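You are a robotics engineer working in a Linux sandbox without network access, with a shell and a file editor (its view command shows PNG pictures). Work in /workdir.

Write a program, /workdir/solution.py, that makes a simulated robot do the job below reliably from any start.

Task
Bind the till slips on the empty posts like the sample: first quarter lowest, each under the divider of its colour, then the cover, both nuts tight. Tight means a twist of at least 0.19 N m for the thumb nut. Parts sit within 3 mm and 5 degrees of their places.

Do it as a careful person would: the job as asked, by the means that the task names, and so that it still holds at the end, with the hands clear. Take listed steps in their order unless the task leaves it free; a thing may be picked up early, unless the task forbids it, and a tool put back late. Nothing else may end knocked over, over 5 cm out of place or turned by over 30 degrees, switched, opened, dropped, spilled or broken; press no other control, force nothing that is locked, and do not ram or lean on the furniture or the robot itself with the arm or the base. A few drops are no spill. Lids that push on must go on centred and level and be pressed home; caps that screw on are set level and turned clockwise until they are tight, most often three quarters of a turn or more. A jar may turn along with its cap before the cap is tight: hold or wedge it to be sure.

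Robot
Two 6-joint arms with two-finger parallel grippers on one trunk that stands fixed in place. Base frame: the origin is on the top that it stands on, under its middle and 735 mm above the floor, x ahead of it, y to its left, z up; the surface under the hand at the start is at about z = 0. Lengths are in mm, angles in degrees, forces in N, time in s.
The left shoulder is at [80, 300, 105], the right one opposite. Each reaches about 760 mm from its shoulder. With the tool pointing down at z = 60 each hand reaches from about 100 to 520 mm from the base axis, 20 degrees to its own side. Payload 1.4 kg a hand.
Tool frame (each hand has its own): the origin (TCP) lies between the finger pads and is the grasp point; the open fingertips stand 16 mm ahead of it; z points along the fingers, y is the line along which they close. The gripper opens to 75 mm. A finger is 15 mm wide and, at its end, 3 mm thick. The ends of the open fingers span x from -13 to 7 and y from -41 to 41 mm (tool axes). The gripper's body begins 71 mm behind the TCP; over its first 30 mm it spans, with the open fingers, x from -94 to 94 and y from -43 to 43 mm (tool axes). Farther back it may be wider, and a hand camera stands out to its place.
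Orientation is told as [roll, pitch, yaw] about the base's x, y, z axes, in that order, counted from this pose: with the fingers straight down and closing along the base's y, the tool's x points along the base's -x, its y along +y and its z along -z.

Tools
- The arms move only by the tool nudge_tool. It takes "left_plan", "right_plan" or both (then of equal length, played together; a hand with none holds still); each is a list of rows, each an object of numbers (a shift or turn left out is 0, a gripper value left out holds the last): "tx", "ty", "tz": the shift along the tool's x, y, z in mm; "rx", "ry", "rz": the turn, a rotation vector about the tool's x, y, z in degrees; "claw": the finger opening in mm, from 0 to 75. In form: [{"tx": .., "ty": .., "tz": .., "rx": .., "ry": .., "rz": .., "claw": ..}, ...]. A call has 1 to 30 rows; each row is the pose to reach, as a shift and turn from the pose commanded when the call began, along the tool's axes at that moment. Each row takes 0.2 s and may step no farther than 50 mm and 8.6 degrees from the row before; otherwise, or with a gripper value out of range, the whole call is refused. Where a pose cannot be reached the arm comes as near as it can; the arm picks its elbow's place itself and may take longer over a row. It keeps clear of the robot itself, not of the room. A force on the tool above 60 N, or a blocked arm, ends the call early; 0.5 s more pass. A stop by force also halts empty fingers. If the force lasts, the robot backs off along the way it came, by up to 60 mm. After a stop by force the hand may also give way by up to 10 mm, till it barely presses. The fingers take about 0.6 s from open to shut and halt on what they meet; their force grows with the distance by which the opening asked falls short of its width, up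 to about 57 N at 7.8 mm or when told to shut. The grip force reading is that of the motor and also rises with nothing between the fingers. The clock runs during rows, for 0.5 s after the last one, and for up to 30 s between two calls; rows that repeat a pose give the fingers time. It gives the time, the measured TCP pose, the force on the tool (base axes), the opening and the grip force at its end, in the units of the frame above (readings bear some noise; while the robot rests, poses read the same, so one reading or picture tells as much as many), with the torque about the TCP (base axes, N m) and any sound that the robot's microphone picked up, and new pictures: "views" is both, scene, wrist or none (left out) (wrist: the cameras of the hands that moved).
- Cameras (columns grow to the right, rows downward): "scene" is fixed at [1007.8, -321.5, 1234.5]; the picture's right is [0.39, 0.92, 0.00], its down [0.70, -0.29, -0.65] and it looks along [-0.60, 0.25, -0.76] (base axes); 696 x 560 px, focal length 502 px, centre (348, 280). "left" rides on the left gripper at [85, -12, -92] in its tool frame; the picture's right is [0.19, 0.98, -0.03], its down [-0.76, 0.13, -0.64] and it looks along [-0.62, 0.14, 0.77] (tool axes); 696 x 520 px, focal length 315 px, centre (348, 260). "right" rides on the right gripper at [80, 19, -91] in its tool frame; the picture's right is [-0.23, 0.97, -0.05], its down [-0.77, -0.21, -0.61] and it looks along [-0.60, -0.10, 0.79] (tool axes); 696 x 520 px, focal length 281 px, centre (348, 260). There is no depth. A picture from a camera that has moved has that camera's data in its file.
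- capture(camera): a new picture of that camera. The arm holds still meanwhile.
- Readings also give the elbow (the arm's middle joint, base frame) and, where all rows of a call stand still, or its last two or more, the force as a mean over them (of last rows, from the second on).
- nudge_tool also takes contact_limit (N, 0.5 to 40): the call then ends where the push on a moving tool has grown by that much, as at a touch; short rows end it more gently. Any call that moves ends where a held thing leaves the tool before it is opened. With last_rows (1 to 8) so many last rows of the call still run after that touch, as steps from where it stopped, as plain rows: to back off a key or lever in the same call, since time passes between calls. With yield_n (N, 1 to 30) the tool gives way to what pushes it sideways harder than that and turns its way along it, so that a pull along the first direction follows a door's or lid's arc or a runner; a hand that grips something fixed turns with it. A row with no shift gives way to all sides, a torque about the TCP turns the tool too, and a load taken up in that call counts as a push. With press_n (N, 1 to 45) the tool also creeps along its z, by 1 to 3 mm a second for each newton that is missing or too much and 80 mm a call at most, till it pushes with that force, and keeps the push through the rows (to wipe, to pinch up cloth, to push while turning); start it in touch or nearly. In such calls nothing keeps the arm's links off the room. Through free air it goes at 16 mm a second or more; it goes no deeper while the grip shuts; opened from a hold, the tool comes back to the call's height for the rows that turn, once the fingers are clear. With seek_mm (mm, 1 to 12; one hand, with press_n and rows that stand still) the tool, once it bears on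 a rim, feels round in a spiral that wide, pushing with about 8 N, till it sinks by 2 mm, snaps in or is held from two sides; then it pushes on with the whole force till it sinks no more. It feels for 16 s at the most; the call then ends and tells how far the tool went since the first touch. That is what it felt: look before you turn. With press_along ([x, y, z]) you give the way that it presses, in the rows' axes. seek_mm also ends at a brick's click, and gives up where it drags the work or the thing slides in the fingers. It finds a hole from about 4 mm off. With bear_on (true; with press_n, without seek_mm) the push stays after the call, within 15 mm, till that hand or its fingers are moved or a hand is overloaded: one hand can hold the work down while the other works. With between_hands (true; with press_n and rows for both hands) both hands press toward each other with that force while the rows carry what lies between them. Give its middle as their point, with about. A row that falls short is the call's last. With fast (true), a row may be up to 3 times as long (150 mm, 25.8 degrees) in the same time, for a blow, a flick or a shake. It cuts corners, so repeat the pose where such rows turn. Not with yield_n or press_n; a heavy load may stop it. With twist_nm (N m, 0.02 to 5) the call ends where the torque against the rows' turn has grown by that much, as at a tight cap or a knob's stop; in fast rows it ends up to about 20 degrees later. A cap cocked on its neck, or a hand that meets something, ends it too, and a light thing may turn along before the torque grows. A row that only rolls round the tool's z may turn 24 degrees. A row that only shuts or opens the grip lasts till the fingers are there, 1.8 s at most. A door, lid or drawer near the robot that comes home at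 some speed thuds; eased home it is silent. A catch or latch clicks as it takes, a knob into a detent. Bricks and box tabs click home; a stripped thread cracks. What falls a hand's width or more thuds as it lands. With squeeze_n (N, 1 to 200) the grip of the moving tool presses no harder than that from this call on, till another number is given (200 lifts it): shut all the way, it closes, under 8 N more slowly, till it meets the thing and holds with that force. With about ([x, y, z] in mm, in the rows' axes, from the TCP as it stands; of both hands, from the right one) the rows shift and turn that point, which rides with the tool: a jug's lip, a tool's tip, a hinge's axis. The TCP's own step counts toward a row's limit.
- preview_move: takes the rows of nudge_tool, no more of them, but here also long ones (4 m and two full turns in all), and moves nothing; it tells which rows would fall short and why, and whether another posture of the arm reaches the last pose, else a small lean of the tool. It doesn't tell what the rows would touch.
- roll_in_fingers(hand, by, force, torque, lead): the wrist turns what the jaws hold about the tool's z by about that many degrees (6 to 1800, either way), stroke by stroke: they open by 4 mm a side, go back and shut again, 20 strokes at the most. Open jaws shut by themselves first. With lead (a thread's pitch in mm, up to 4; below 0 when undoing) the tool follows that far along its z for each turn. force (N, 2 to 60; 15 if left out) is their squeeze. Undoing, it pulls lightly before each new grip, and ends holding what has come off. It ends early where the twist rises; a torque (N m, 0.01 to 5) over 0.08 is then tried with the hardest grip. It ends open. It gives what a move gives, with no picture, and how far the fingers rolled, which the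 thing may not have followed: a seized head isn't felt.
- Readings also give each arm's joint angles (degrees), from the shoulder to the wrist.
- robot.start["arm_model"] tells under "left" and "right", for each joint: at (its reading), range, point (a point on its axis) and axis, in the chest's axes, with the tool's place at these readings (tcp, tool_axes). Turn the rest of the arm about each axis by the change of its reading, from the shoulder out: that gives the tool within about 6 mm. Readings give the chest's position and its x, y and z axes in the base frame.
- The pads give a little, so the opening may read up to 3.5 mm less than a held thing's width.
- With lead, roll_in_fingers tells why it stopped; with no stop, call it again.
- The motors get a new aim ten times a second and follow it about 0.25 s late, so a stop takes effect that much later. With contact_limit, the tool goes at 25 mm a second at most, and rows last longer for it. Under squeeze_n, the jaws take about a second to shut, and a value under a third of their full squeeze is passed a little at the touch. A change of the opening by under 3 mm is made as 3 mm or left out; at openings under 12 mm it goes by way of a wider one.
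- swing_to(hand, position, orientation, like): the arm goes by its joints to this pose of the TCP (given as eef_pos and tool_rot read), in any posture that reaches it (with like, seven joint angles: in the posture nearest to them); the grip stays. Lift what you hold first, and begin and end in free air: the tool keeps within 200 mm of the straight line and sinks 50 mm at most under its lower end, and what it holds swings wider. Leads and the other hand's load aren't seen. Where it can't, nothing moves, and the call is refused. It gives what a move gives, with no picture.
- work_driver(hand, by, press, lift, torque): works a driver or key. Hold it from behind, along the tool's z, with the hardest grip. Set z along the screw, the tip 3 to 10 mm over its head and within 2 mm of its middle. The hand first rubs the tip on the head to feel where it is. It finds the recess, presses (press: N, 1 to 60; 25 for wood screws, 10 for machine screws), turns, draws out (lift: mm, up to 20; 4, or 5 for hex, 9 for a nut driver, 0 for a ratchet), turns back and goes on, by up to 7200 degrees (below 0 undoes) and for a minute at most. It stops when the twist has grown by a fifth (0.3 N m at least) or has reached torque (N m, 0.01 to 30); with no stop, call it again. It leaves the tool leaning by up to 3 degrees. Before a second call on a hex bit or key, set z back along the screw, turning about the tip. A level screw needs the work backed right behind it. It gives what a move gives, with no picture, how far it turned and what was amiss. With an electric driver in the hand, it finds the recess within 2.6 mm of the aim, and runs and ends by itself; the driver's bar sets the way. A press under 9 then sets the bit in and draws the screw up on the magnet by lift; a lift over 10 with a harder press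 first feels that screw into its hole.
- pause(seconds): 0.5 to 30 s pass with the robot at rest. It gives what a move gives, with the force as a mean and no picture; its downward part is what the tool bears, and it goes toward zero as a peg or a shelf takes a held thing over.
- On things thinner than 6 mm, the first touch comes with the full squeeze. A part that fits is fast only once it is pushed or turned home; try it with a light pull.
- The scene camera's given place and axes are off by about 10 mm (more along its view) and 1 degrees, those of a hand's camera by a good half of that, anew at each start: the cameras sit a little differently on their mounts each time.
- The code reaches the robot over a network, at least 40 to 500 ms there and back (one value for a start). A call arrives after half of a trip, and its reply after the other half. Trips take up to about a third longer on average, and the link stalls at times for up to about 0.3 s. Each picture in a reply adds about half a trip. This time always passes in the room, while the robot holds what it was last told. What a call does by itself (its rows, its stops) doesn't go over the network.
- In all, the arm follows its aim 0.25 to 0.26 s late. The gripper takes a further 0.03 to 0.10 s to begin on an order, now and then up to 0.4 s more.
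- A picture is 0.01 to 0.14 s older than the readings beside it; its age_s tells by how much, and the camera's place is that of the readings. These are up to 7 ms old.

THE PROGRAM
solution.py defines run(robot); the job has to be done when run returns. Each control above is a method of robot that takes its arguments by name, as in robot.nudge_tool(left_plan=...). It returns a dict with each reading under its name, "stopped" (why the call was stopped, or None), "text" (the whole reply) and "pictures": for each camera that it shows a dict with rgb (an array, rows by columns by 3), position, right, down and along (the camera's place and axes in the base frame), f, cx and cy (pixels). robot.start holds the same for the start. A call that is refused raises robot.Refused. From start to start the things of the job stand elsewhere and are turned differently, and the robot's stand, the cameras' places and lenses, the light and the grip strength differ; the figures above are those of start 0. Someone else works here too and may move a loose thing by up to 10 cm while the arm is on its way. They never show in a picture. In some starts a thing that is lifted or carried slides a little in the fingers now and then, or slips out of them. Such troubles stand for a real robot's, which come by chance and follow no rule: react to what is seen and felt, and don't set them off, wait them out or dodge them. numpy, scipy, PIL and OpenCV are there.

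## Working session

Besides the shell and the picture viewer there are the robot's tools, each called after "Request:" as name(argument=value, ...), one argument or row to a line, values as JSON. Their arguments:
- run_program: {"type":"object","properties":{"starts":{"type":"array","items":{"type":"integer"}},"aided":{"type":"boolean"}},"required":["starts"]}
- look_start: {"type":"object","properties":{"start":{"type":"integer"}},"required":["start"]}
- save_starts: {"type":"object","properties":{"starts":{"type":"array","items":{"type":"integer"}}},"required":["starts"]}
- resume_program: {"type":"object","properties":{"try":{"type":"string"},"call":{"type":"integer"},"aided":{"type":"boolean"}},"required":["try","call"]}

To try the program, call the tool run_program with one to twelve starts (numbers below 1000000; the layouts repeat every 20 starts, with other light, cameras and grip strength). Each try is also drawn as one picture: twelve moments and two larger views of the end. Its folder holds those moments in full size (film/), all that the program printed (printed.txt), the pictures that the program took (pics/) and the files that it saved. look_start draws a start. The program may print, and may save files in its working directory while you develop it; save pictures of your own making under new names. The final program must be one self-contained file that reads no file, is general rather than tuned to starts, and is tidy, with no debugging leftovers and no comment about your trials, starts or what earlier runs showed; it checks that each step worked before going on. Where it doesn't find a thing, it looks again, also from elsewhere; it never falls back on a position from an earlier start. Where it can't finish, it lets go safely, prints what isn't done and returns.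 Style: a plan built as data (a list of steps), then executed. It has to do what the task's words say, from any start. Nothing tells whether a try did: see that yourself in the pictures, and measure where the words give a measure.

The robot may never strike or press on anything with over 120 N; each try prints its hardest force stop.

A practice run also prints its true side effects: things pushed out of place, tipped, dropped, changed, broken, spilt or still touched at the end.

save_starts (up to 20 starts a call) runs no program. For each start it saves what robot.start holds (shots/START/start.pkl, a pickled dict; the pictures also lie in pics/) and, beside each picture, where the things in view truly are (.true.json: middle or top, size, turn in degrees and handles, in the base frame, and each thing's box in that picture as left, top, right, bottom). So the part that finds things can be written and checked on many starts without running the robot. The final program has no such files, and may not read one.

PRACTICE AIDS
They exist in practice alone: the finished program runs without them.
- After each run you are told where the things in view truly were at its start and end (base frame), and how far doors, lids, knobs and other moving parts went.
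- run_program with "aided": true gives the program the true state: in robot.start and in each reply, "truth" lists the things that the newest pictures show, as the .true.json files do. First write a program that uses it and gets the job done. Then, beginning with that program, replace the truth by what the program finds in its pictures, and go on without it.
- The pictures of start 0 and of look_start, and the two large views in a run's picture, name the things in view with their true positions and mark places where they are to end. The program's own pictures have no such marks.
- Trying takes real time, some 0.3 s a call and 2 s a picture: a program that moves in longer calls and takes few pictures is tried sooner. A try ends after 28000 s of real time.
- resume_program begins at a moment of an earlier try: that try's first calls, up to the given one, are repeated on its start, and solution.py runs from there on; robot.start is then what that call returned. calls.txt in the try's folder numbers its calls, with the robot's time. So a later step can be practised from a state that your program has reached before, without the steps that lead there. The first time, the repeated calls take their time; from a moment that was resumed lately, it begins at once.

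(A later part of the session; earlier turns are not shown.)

View /workdir/v/sc0.png

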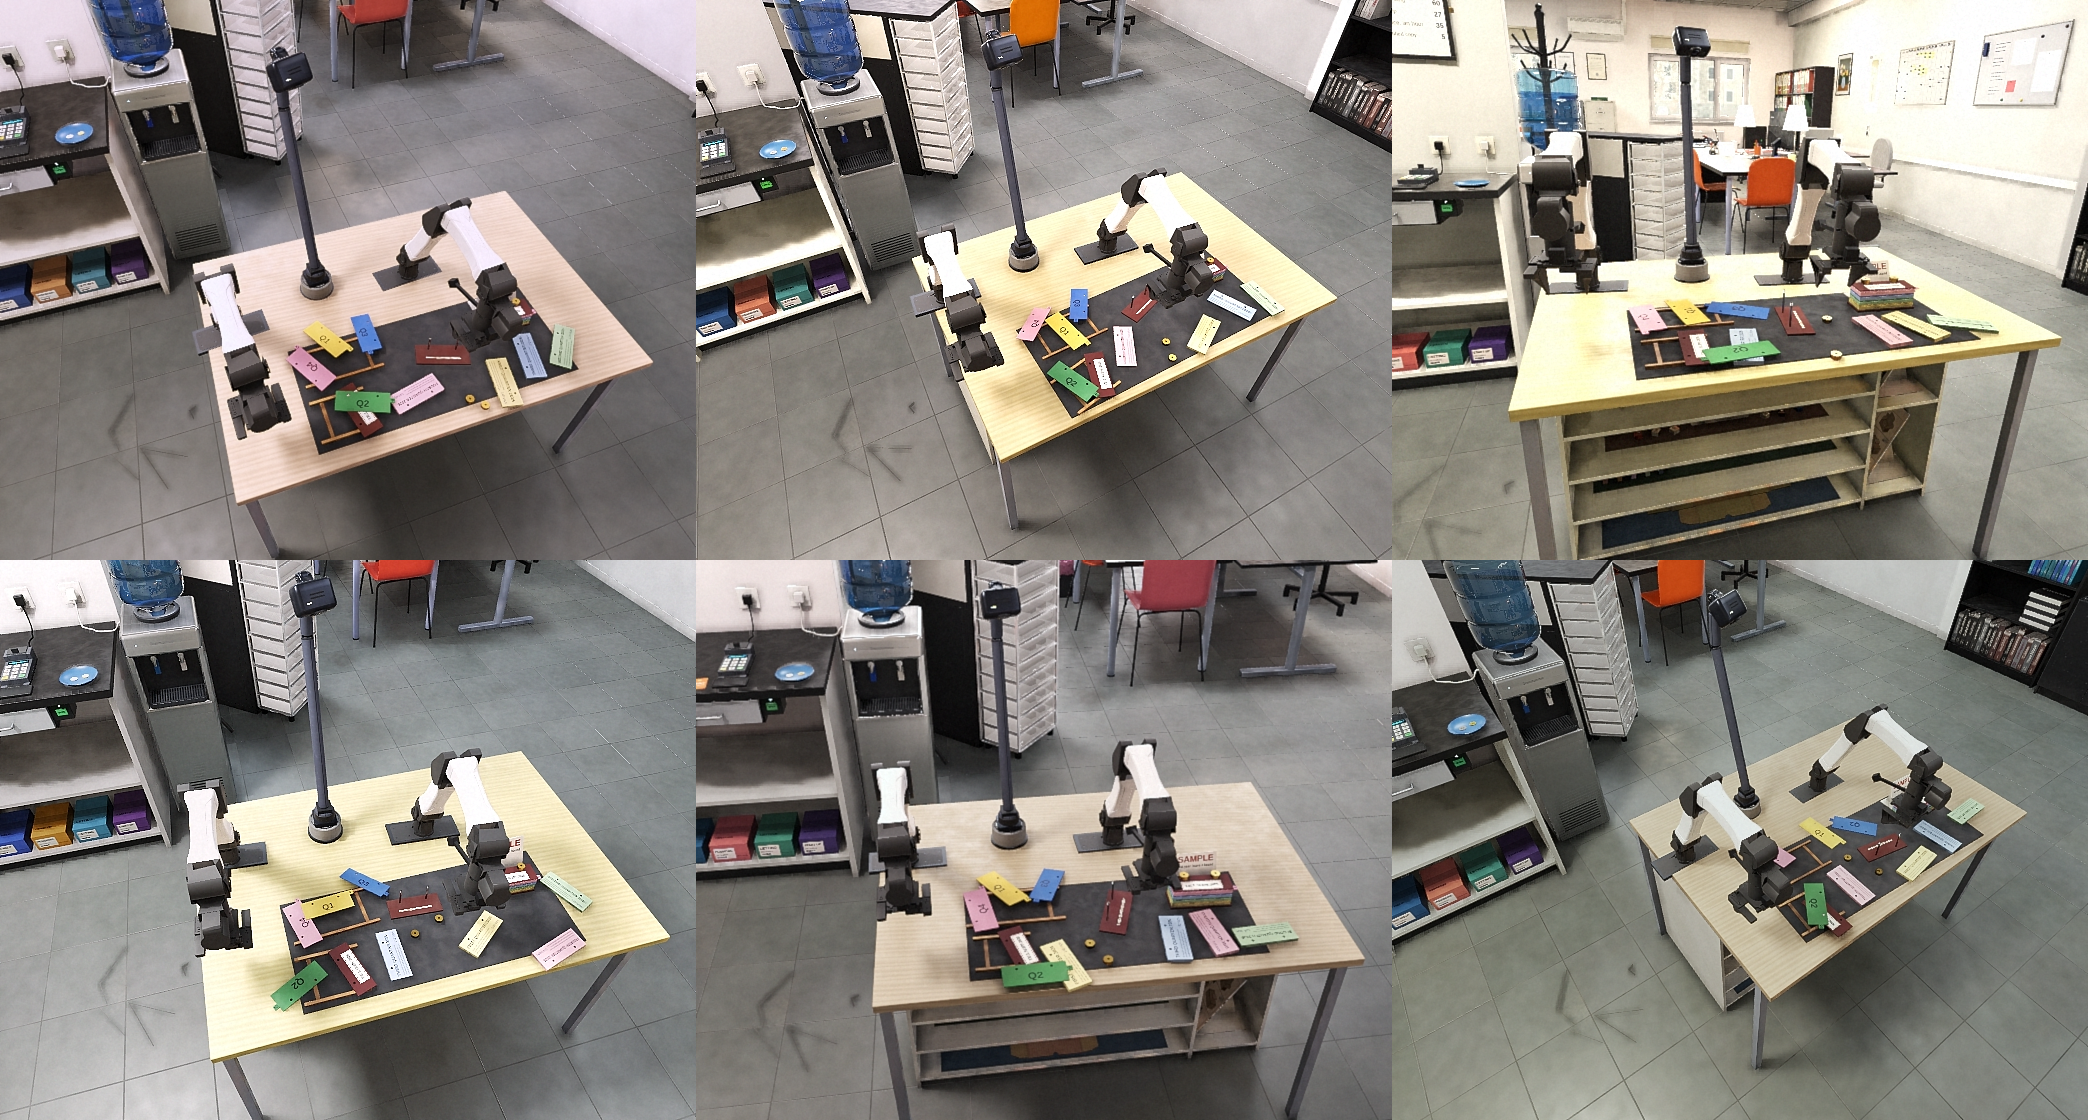

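```bash
cd /workdir; python3 -c "
from PIL import Image
im=Image.new('RGB',(696*3,520*2))
for i,s in enumerate([1,2,4,5,6,10]):
    im.paste(Image.open(f'shots/{s}/pics/000_left.png'),((i%3)*696,(i//3)*520))
im.save(f'v/a.png')
im=Image.new('RGB',(696*3,520*2))
for i,s in enumerate([10,11,13,15,18,17]):
    im.paste(Image.open(f'shots/{s}/pics/000_right.png'),((i%3)*696,(i//3)*520))
im.save(f'v/b.png')
"
```

```text
(no output)
```

View /workdir/v/a.png

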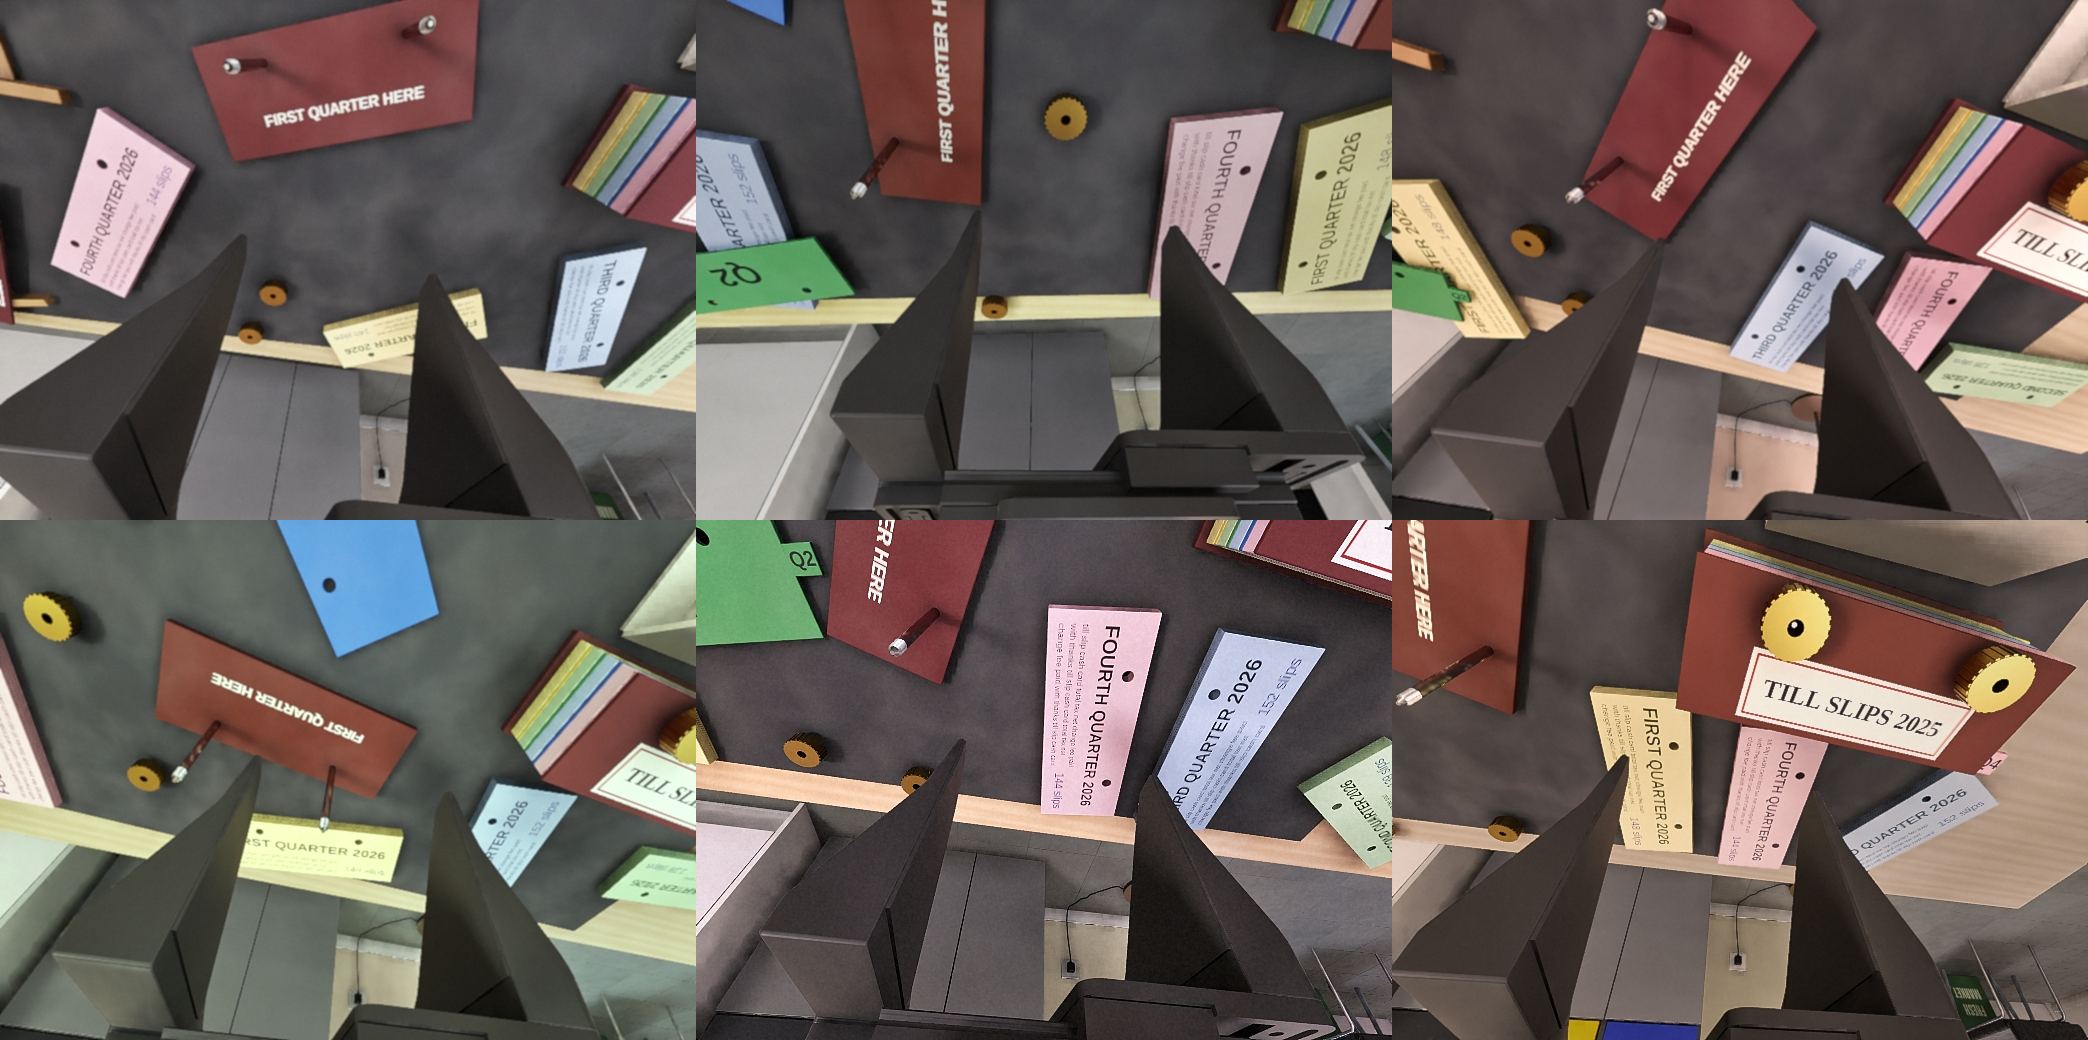

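View /workdir/v/b.png

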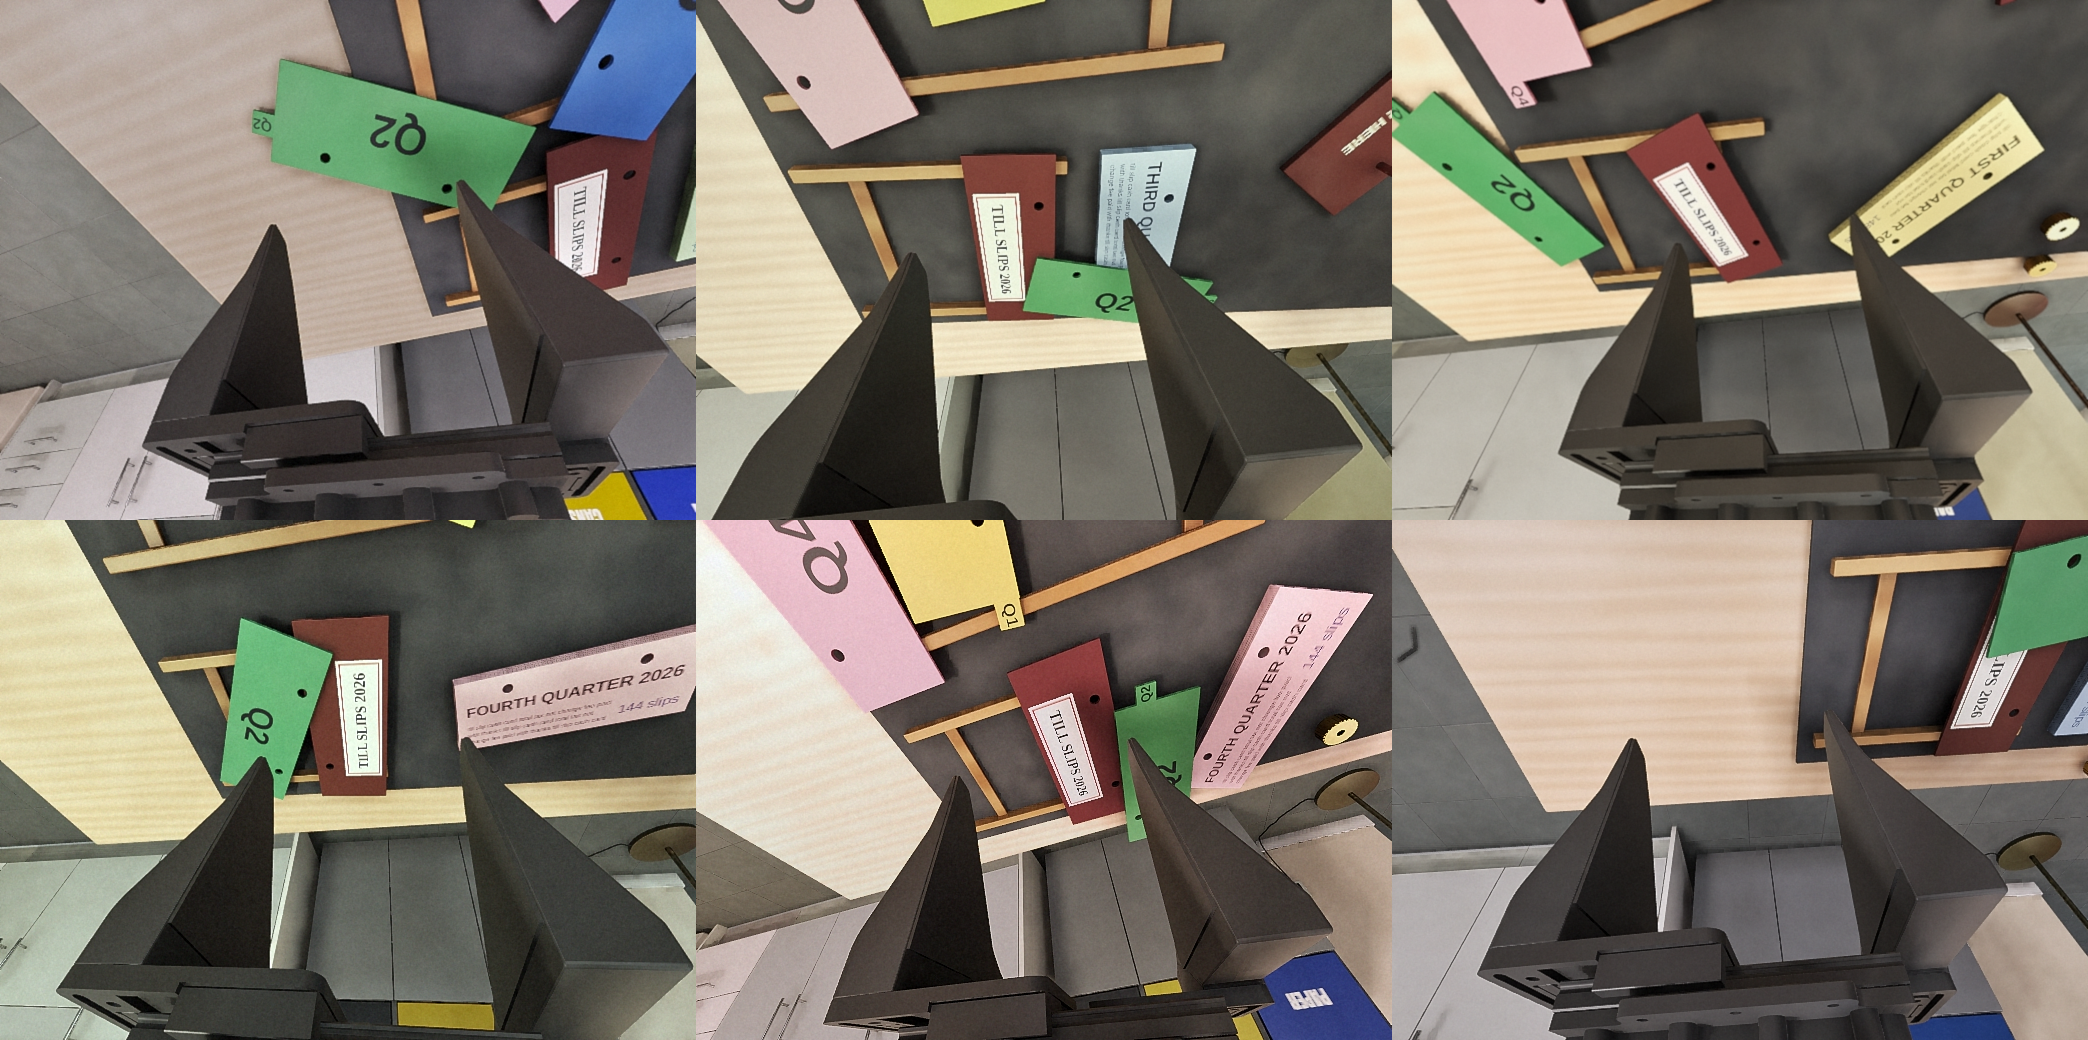

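Request:
look_start(
  start=10,
)

```text
time_s: 0.0
left_eef_pos: [394.2, 296.4, 111.9]
left_tool_rot: [-0.2, 2.1, 0.0]
left_ft_force: [0.4, -0.4, 1.4]
left_ft_torque: [0.03, 0.06, 0.03]
left_grip_width: 75.0
left_grip_force: 0.0
left_joint angles: [0.4, 25.8, 0.0, 76.2, 80.1, 89.8, 0.4]
left_elbow: [195.1, 299.2, 342.9]
right_eef_pos: [397.0, -296.7, 118.1]
right_tool_rot: [0.2, 2.3, -0.1]
right_ft_force: [-0.9, 0.5, 1.0]
right_ft_torque: [-0.02, -0.06, 0.03]
right_grip_width: 75.0
right_grip_force: 0.1
right_joint angles: [0.4, 26.7, 0.0, 73.5, 82.0, 89.8, 0.4]
right_elbow: [199.0, -298.9, 341.0]
chest position: [0.2, 0.0, 105.0]
chest axes: [[1.0, 0.0, 0.0], [0.0, 1.0, 0.0], [0.0, 0.0, 1.0]]
pictures: runs/002_start10/pics/000_scene.png, runs/002_start10/pics/000_right.png, runs/002_start10/pics/000_left.png
```

Request:
save_starts(
  starts=[20,21,22,30,40,41],
)

```text
shots/20: start.pkl, pics/000_scene.true.json, pics/000_right.true.json, pics/000_left.true.json
shots/21: start.pkl, pics/000_scene.true.json, pics/000_right.true.json, pics/000_left.true.json
shots/22: start.pkl, pics/000_scene.true.json, pics/000_right.true.json, pics/000_left.true.json
shots/30: start.pkl, pics/000_scene.true.json, pics/000_right.true.json, pics/000_left.true.json
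shots/40: start.pkl, pics/000_scene.true.json, pics/000_right.true.json, pics/000_left.true.json
shots/41: start.pkl, pics/000_scene.true.json, pics/000_right.true.json, pics/000_left.true.json
```

View /workdir/runs/002_start10/pics/000_scene.png

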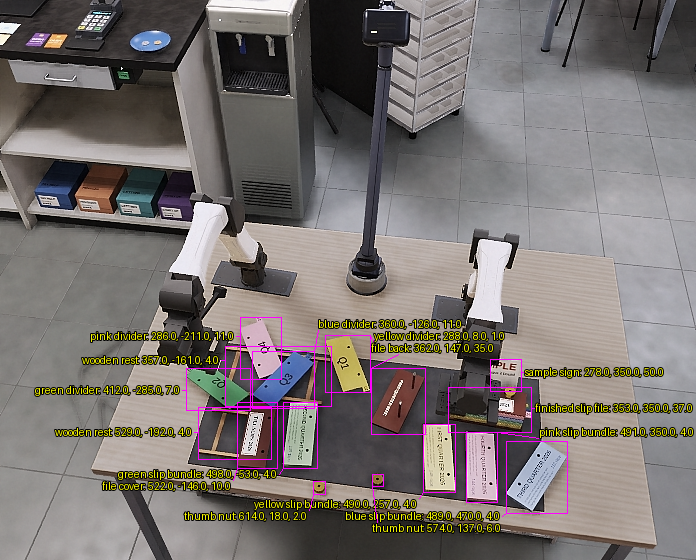

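```bash
cd /workdir; python3 -c "
import json
for s in [20,40]:
    print('---',s)
    for t in json.load(open(f'shots/{s}/pics/000_scene.true.json'))['things'][:12]:
        print('%-20s'%t['name'],t['centre'],t['size'],t['yaw'],t['tilt'],t['foot_top_z'])
" | sed 's/\.0//g; s/ {}//'
python3 - <<'E'
import pickle,numpy as np
from scipy.spatial.transform import Rotation as Ro
np.set_printoptions(precision=2,suppress=True,linewidth=200)
R0=np.diag([-1,1,-1.])
for s in list(range(12))+[20,40]:
    d=pickle.load(open(f'/workdir/shots/{s}/start.pkl','rb'))
    o=[]
    for h in ['left','right']:
        R=Ro.from_euler('xyz',d[h+'_tool_rot'],degrees=True).as_matrix()@R0
        p=d['pictures'][h]
        o+=[np.round(R.T@(p['position']-d[h+'_eef_pos'])),R.T@p['along'],p['f']]
    print(s,*o,np.round(d['pictures']['scene']['position']),d['pictures']['scene']['f'],d['chest position'])
E
```

```text
--- 20
file back            [389, 240, 37] [154, 63, 66] 66 0 [3, 70]
yellow slip bundle   [533, 350, 8] [147, 57, 9] -16 0 [3, 12]
yellow divider       [211, -45, 11] [159, 57, 3] 21 7 [0, 22]
green slip bundle    [502, 574, 8] [147, 57, 9] 136 0 [3, 12]
green divider        [441, -28, 18] [159, 57, 3] 64 0 [16, 19]
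blue slip bundle     [489, 463, 8] [147, 57, 9] 162 0 [3, 12]
blue divider         [239, 67, 13] [159, 57, 3] -9 8 [0, 27]
pink slip bundle     [470, 111, 8] [147, 57, 9] -83 0 [3, 12]
pink divider         [278, -128, 13] [159, 57, 3] -156 0 [12, 15]
file cover           [451, -53, 15] [150, 57, 3] -172 0 [13, 16]
thumb nut            [572, 263, 6] [22, 22, 13] 41 0 [0, 13]
thumb nut            [543, 234, 10] [22, 22, 13] 136 0 [3, 16]
--- 40
file back            [389, 240, 37] [154, 63, 66] 66 0 [3, 70]
yellow slip bundle   [533, 350, 8] [147, 57, 9] -16 0 [3, 12]
yellow divider       [211, -45, 11] [159, 57, 3] 21 7 [0, 22]
green slip bundle    [502, 574, 8] [147, 57, 9] 136 0 [3, 12]
green divider        [441, -28, 18] [159, 57, 3] 64 0 [16, 19]
blue slip bundle     [489, 463, 8] [147, 57, 9] 162 0 [3, 12]
blue divider         [239, 67, 13] [159, 57, 3] -9 8 [0, 27]
pink slip bundle     [470, 111, 8] [147, 57, 9] -83 0 [3, 12]
pink divider         [278, -128, 13] [159, 57, 3] -156 0 [12, 15]
file cover           [451, -53, 15] [150, 57, 3] -172 0 [13, 16]
thumb nut            [572, 263, 6] [22, 22, 13] 41 0 [0, 13]
thumb nut            [543, 234, 10] [22, 22, 13] 136 0 [3, 16]
0 [ 86. -12. -92.] [-0.62  0.14  0.77] 314.6 [ 81.  18. -91.] [-0.6  -0.1   0.79] 280.7 [1008. -322. 1234.] 501.7 [0.0, -0.0, 105.1]
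1 [ 77. -14. -88.] [-0.58  0.12  0.81] 299.6 [ 78.  14. -89.] [-0.63 -0.09  0.77] 300.4 [1125. -386. 1152.] 469.5 [0.0, 0.1, 105.2]
2 [ 75. -22. -87.] [-0.7  0.1  0.7] 349.9 [ 88.  13. -92.] [-0.57 -0.16  0.81] 294.1 [1419. -120.  495.] 484.2 [-0.1, 0.0, 105.0]
3 [ 78. -14. -89.] [-0.7   0.08  0.71] 343.9 [ 82.  20. -93.] [-0.6  -0.15  0.79] 307.0 [1116. -142. 1173.] 516.8 [0.0, -0.0, 105.1]
4 [ 79. -23. -92.] [-0.58  0.1   0.81] 304.6 [ 86.  17. -93.] [-0.6  -0.15  0.78] 302.2 [1848. -208. 1377.] 769.3 [0.0, -0.1, 105.1]
5 [ 85. -20. -91.] [-0.64  0.08  0.77] 339.8 [ 76.  19. -91.] [-0.66 -0.13  0.74] 288.5 [ 985. -751. 1184.] 462.4 [-0.1, 0.0, 105.1]
6 [ 87. -20. -94.] [-0.63  0.13  0.77] 331.5 [ 74.  19. -88.] [-0.65 -0.18  0.73] 320.7 [1311.  388. 1270.] 737.9 [0.0, -0.1, 105.0]
7 [ 85. -13. -91.] [-0.7   0.13  0.7 ] 322.7 [ 79.  13. -91.] [-0.62 -0.1   0.78] 290.8 [ 959. -356. 1205.] 526.5 [0.1, -0.1, 105.1]
8 [ 74. -20. -88.] [-0.63  0.16  0.76] 329.7 [ 78.  19. -88.] [-0.65 -0.18  0.73] 295.3 [1335.   70. 1378.] 769.3 [-0.0, 0.2, 104.8]
9 [ 78. -22. -93.] [-0.63  0.09  0.77] 310.6 [ 77.  14. -92.] [-0.57 -0.18  0.8 ] 295.7 [1032.  -88. 1163.] 579.8 [-0.1, 0.1, 105.3]
10 [ 85. -16. -91.] [-0.6   0.18  0.78] 322.9 [ 80.  18. -92.] [-0.67 -0.18  0.72] 333.1 [1284.  226. 1418.] 716.5 [0.2, 0.0, 105.0]
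11 [ 79. -12. -89.] [-0.63  0.09  0.78] 313.3 [ 83.  21. -93.] [-0.65 -0.07  0.76] 348.4 [1288.   24.  453.] 614.5 [0.1, 0.1, 105.1]
20 [ 87. -13. -90.] [-0.61  0.1   0.78] 328.6 [ 81.  12. -92.] [-0.6  -0.18  0.78] 339.5 [ 933. -405. 1315.] 488.2 [-0.1, -0.1, 105.1]
40 [ 78. -19. -93.] [-0.61  0.16  0.78] 299.4 [ 84.  10. -91.] [-0.58 -0.18  0.79] 282.4 [1411. -265. 1268.] 673.0 [-0.1, 0.3, 105.1]
```

```bash
cd /workdir; cat > dev/kin0.py <<'E'
import pickle,numpy as np
from scipy.spatial.transform import Rotation as Ro
np.set_printoptions(precision=3,suppress=True,linewidth=200)
for s in [0,5]:
  d=pickle.load(open(f'/workdir/shots/{s}/start.pkl','rb'))
  for h in ['left','right']:
    m=d['arm_model'][h]
    q=np.array([0,0,0,90,90,90,0.])
    T=np.eye(4)
    print(h)
    for i in range(7):
        a=np.array(m['axis'][i]);p=np.array(m['point'][i])
        if i==2: continue
        print(i,T[:3,:3]@p+T[:3,3],T[:3,:3]@a)
        R=Ro.from_rotvec(a/np.linalg.norm(a)*np.radians(q[i]-m['at'][i])).as_matrix()
        M=np.eye(4);M[:3,:3]=R;M[:3,3]=p-R@p
        T=T@M
    print(T[:3,:3]@m['tcp']+T[:3,3]);print(T[:3,:3]@np.array(m['tool_axes']).T)
E
python3 dev/kin0.py
cat > solution.py <<'E'
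import os, sys, pickle, time
import numpy as np
from scipy.spatial.transform import Rotation as Ro
np.set_printoptions(precision=2,suppress=True,linewidth=200)
def run(robot):
    print(os.getcwd(), [a for a in dir(robot) if not a.startswith('_')])
    log=[robot.start]
    def show(r,tag):
        log.append(r)
        print(tag,r['time_s'],r['left_eef_pos'],r['left_tool_rot'],r['left_joint angles'],r['left_ft_force'],r['stopped'])
    r=robot.nudge_tool(left_plan=[{'tz':-20}]);show(r,'up20');print(r['text'])
    for i in range(3): show(robot.nudge_tool(left_plan=[{'tz':0}]),'zero')
    for ax in ['tx','ty','tz']:
        for sg in (1,-1):
            for i in range(8): show(robot.nudge_tool(left_plan=[{ax:2*sg}]),f'{ax}{2*sg}')
    for ax in ['rx','ry','rz']:
        for sg in (1,-1):
            for i in range(5): show(robot.nudge_tool(left_plan=[{ax:sg}]),f'{ax}{sg}')
    r=robot.preview_move(left_plan=[{'tx':-300}]);print(r)
    r=robot.capture(camera='left');print(r.keys(),r['text'])
    r=robot.swing_to(hand='left',position=[350,240,130],orientation=[0,0,30]);show(r,'swing');print(r['text'])
    for i in range(2): show(robot.nudge_tool(left_plan=[{'tz':0}]),'zero')
    show(robot.pause(seconds=3),'pause')
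    r=robot.swing_to(hand='left',position=[350,240,130],orientation=[0,-20,0]);show(r,'swing')
    r=robot.swing_to(hand='left',position=[350,240,130],orientation=[0,0,30]);show(r,'swing')
    pickle.dump(log,open('log.pkl','wb'))
E
```

```text
left
0 [ 60.  300.  -40.9] [ 0.  0. -1.]
1 [ 80.001 299.95    0.   ] [-0.  1.  0.]
3 [ 80.    300.    264.062] [-0.  1.  0.]
4 [324.956 299.991 324.07 ] [-0.  1.  0.]
5 [364.463 299.974 250.107] [1. 0. 0.]
6 [325.009 300.014 214.739] [-0. -0.  1.]
[280.978 300.008  83.73 ]
[[-1.  0.  0.]
 [ 0.  1.  0.]
 [-0.  0. -1.]]
right
0 [  60.  -300.   -40.9] [0. 0. 1.]
1 [  80.001 -299.957   -0.   ] [-0.  1.  0.]
3 [  80.026 -299.99   263.992] [-0.  1.  0.]
4 [ 325.006 -299.967  324.052] [-0.  1. -0.]
5 [ 364.525 -299.954  249.985] [-1. -0.  0.]
6 [ 325.016 -299.993  214.663] [-0.  0. -1.]
[ 280.964 -299.976   83.679]
[[-1. -0. -0.]
 [-0.  1.  0.]
 [ 0.  0. -1.]]
left
0 [ 60.  300.  -40.9] [ 0.  0. -1.]
1 [ 80.001 299.936  -0.   ] [0. 1. 0.]
3 [ 79.947 299.93  264.059] [0. 1. 0.]
4 [324.991 299.946 324.008] [0. 1. 0.]
5 [364.514 300.004 250.052] [ 1. -0.  0.]
6 [324.974 299.996 214.781] [-0.  0.  1.]
[281.028 299.971  83.688]
[[-1. -0.  0.]
 [-0.  1. -0.]
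 [-0. -0. -1.]]
right
0 [  60.  -300.   -40.9] [0. 0. 1.]
1 [  80.001 -299.933   -0.   ] [0. 1. 0.]
3 [  79.983 -300.011  264.036] [0. 1. 0.]
4 [ 325.019 -299.98   323.984] [0. 1. 0.]
5 [ 364.452 -300.019  249.965] [-1.  0.  0.]
6 [ 324.983 -300.008  214.673] [-0.  0. -1.]
[ 280.971 -299.964   83.682]
[[-1.  0. -0.]
 [ 0.  1.  0.]
 [ 0.  0. -1.]]
```

Request:
run_program(
  starts=[0],
  aided=true,
)

```text
start 0: the program ran to its end; ended at 77 s after 90 calls; force stops 0; side effects: none; picture: runs/004_start0/film.png
truly, at the start (base frame, mm): file back middle [389.0, 240.0, 37.0], turned 66.0 degrees; yellow slip bundle middle [533.0, 350.0, 8.0], turned -16.0 degrees; yellow divider middle [211.0, -45.0, 11.0], turned 21.0 degrees; green slip bundle middle [502.0, 574.0, 8.0], turned 136.0 degrees; green divider middle [441.0, -28.0, 18.0], turned 64.0 degrees; blue slip bundle middle [489.0, 463.0, 8.0], turned 162.0 degrees; blue divider middle [239.0, 67.0, 13.0], turned -9.0 degrees; pink slip bundle middle [470.0, 111.0, 8.0], turned -83.0 degrees; pink divider middle [278.0, -128.0, 13.0], turned -156.0 degrees; file cover middle [451.0, -53.0, 15.0], turned -172.0 degrees; thumb nut middle [572.0, 263.0, 6.0], turned 41.0 degrees; thumb nut middle [543.0, 234.0, 10.0], turned 136.0 degrees; black desk pad middle [389.0, 202.0, 2.0], turned 86.0 degrees; finished slip file middle [357.0, 464.0, 39.0], turned 83.0 degrees; sample sign middle [286.0, 474.0, 59.0], turned 86.0 degrees; wooden rest middle [448.0, -95.0, 8.0], turned 86.0 degrees
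truly, at the end (base frame, mm): file back middle [389.0, 240.0, 37.0], turned 66.0 degrees; yellow slip bundle middle [533.0, 350.0, 8.0], turned -16.0 degrees; yellow divider middle [211.0, -45.0, 11.0], turned 21.0 degrees; green slip bundle middle [502.0, 574.0, 8.0], turned 136.0 degrees; green divider middle [441.0, -28.0, 18.0], turned 64.0 degrees; blue slip bundle middle [489.0, 463.0, 8.0], turned 162.0 degrees; blue divider middle [239.0, 67.0, 13.0], turned -9.0 degrees; pink slip bundle middle [470.0, 111.0, 8.0], turned -83.0 degrees; pink divider middle [278.0, -128.0, 13.0], turned -156.0 degrees; file cover middle [451.0, -53.0, 15.0], turned -172.0 degrees; thumb nut middle [572.0, 263.0, 6.0], turned 41.0 degrees; thumb nut middle [543.0, 234.0, 10.0], turned 136.0 degrees; black desk pad middle [389.0, 202.0, 2.0], turned 86.0 degrees; wooden rest middle [448.0, -95.0, 8.0], turned 86.0 degrees; finished slip file middle [357.0, 464.0, 39.0], turned 83.0 degrees; sample sign middle [286.0, 474.0, 59.0], turned 86.0 degrees
: [278.0, -128.0, 13.0], 'size': [159.0, 57.0, 3.0], 'yaw': -156.0, 'tilt': 0, 'foot_top_z': [12.0, 15.0]}, {'name': 'file cover', 'centre': [451.0, -53.0, 15.0], 'size': [150.0, 57.0, 3.0], 'yaw': -172.0, 'tilt': 0, 'foot_top_z': [13.0, 16.0]}, {'name': 'thumb nut', 'centre': [572.0, 263.0, 6.0], 'size': [22.0, 22.0, 13.0], 'yaw': 41.0, 'tilt': 0, 'foot_top_z': [0.0, 13.0]}, {'name': 'thumb nut', 'centre': [543.0, 234.0, 10.0], 'size': [22.0, 22.0, 13.0], 'yaw': 136.0, 'tilt': 0, 'foot_top_z': [3.0, 16.0]}, {'name': 'black desk pad', 'centre': [389.0, 202.0, 2.0], 'size': [765.0, 324.0, 4.0], 'yaw': 86.0, 'tilt': 0, 'foot_top_z': [0.0, 3.0]}, {'name': 'finished slip file', 'centre': [357.0, 464.0, 39.0], 'size': [154.0, 63.0, 70.0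], 'yaw': 83.0, 'tilt': 0, 'foot_top_z': [3.0, 74.0]}, {'name': 'sample sign', 'centre': [286.0, 474.0, 59.0], 'size': [130.0, 67.0, 111.0], 'yaw': 86.0, 'tilt': 0, 'foot_top_z': [3.0, 114.0]}, {'name': 'wooden rest', 'centre': [448.0, -95.0, 8.0], 'size': [152.0, 121.0, 10.0], 'yaw': 86.0, 'tilt': 0, 'foot_top_z': [3.0, 13.0]}], 'pictures': {}}
dict_keys(['stopped', 'text', 'taken', 'truth', 'pictures']) taken
swing 69.8 [350.7, 239.9, 129.7] [0.0, 0.3, 29.8] [6.5, 13.1, 0.0, 88.9, 78.2, 89.8, 36.3] [5.9, 0.6, 1.4] None
time_s: 69.8
left_eef_pos: [350.7, 239.9, 129.7]
left_tool_rot: [0.0, 0.3, 29.8]
left_ft_force: [5.9, 0.6, 1.4]
left_ft_torque: [-0.01, 0.11, -0.07]
left_grip_width: 75.0
left_grip_force: 0.0
left_joint angles: [6.5, 13.1, 0.0, 88.9, 78.2, 89.8, 36.3]
left_elbow: [139.3, 291.0, 361.7]
right_eef_pos: [396.1, -296.2, 119.1]
right_tool_rot: [0.3, 2.3, 0.1]
right_ft_force: [1.8, 0.1, 0.9]
right_ft_torque: [0.0, 0.03, -0.03]
right_grip_width: 75.0
right_grip_force: 0.0
right_joint angles: [0.5, 26.6, 0.0, 73.5, 82.2, 89.7, 0.4]
right_elbow: [198.0, -299.0, 340.9]
chest position: [0.0, -0.0, 105.1]
chest axes: [[1.0, 0.0, 0.0], [0.0, 1.0, 0.0], [0.0, 0.0, 1.0]]
zero 70.7 [349.9, 240.1, 128.9] [0.1, 0.5, 29.8] [6.5, 13.1, 0.0, 89.1, 78.2, 89.8, 36.3] [2.0, 0.9, -0.5] None
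zero 71.5 [349.9, 240.1, 128.9] [0.1, 0.5, 29.8] [6.5, 13.1, 0.0, 89.1, 78.2, 89.8, 36.3] [1.9, -0.3, 0.2] None
pause 75.1 [349.9, 240.1, 128.9] [0.1, 0.5, 29.8] [6.5, 13.1, 0.0, 89.1, 78.2, 89.8, 36.3] [2.1, 0.3, 0.8] None
swing 76.1 [351.1, 239.5, 129.2] [-0.5, -19.7, 0.5] [12.1, -3.1, 0.0, 106.4, 57.3, 93.7, 11.8] [3.3, -0.6, 1.1] None
swing 77.2 [348.7, 240.2, 130.2] [0.2, -0.3, 29.5] [6.9, 12.4, 0.0, 89.6, 77.9, 90.4, 36.3] [-4.8, 0.9, -1.7] None
```

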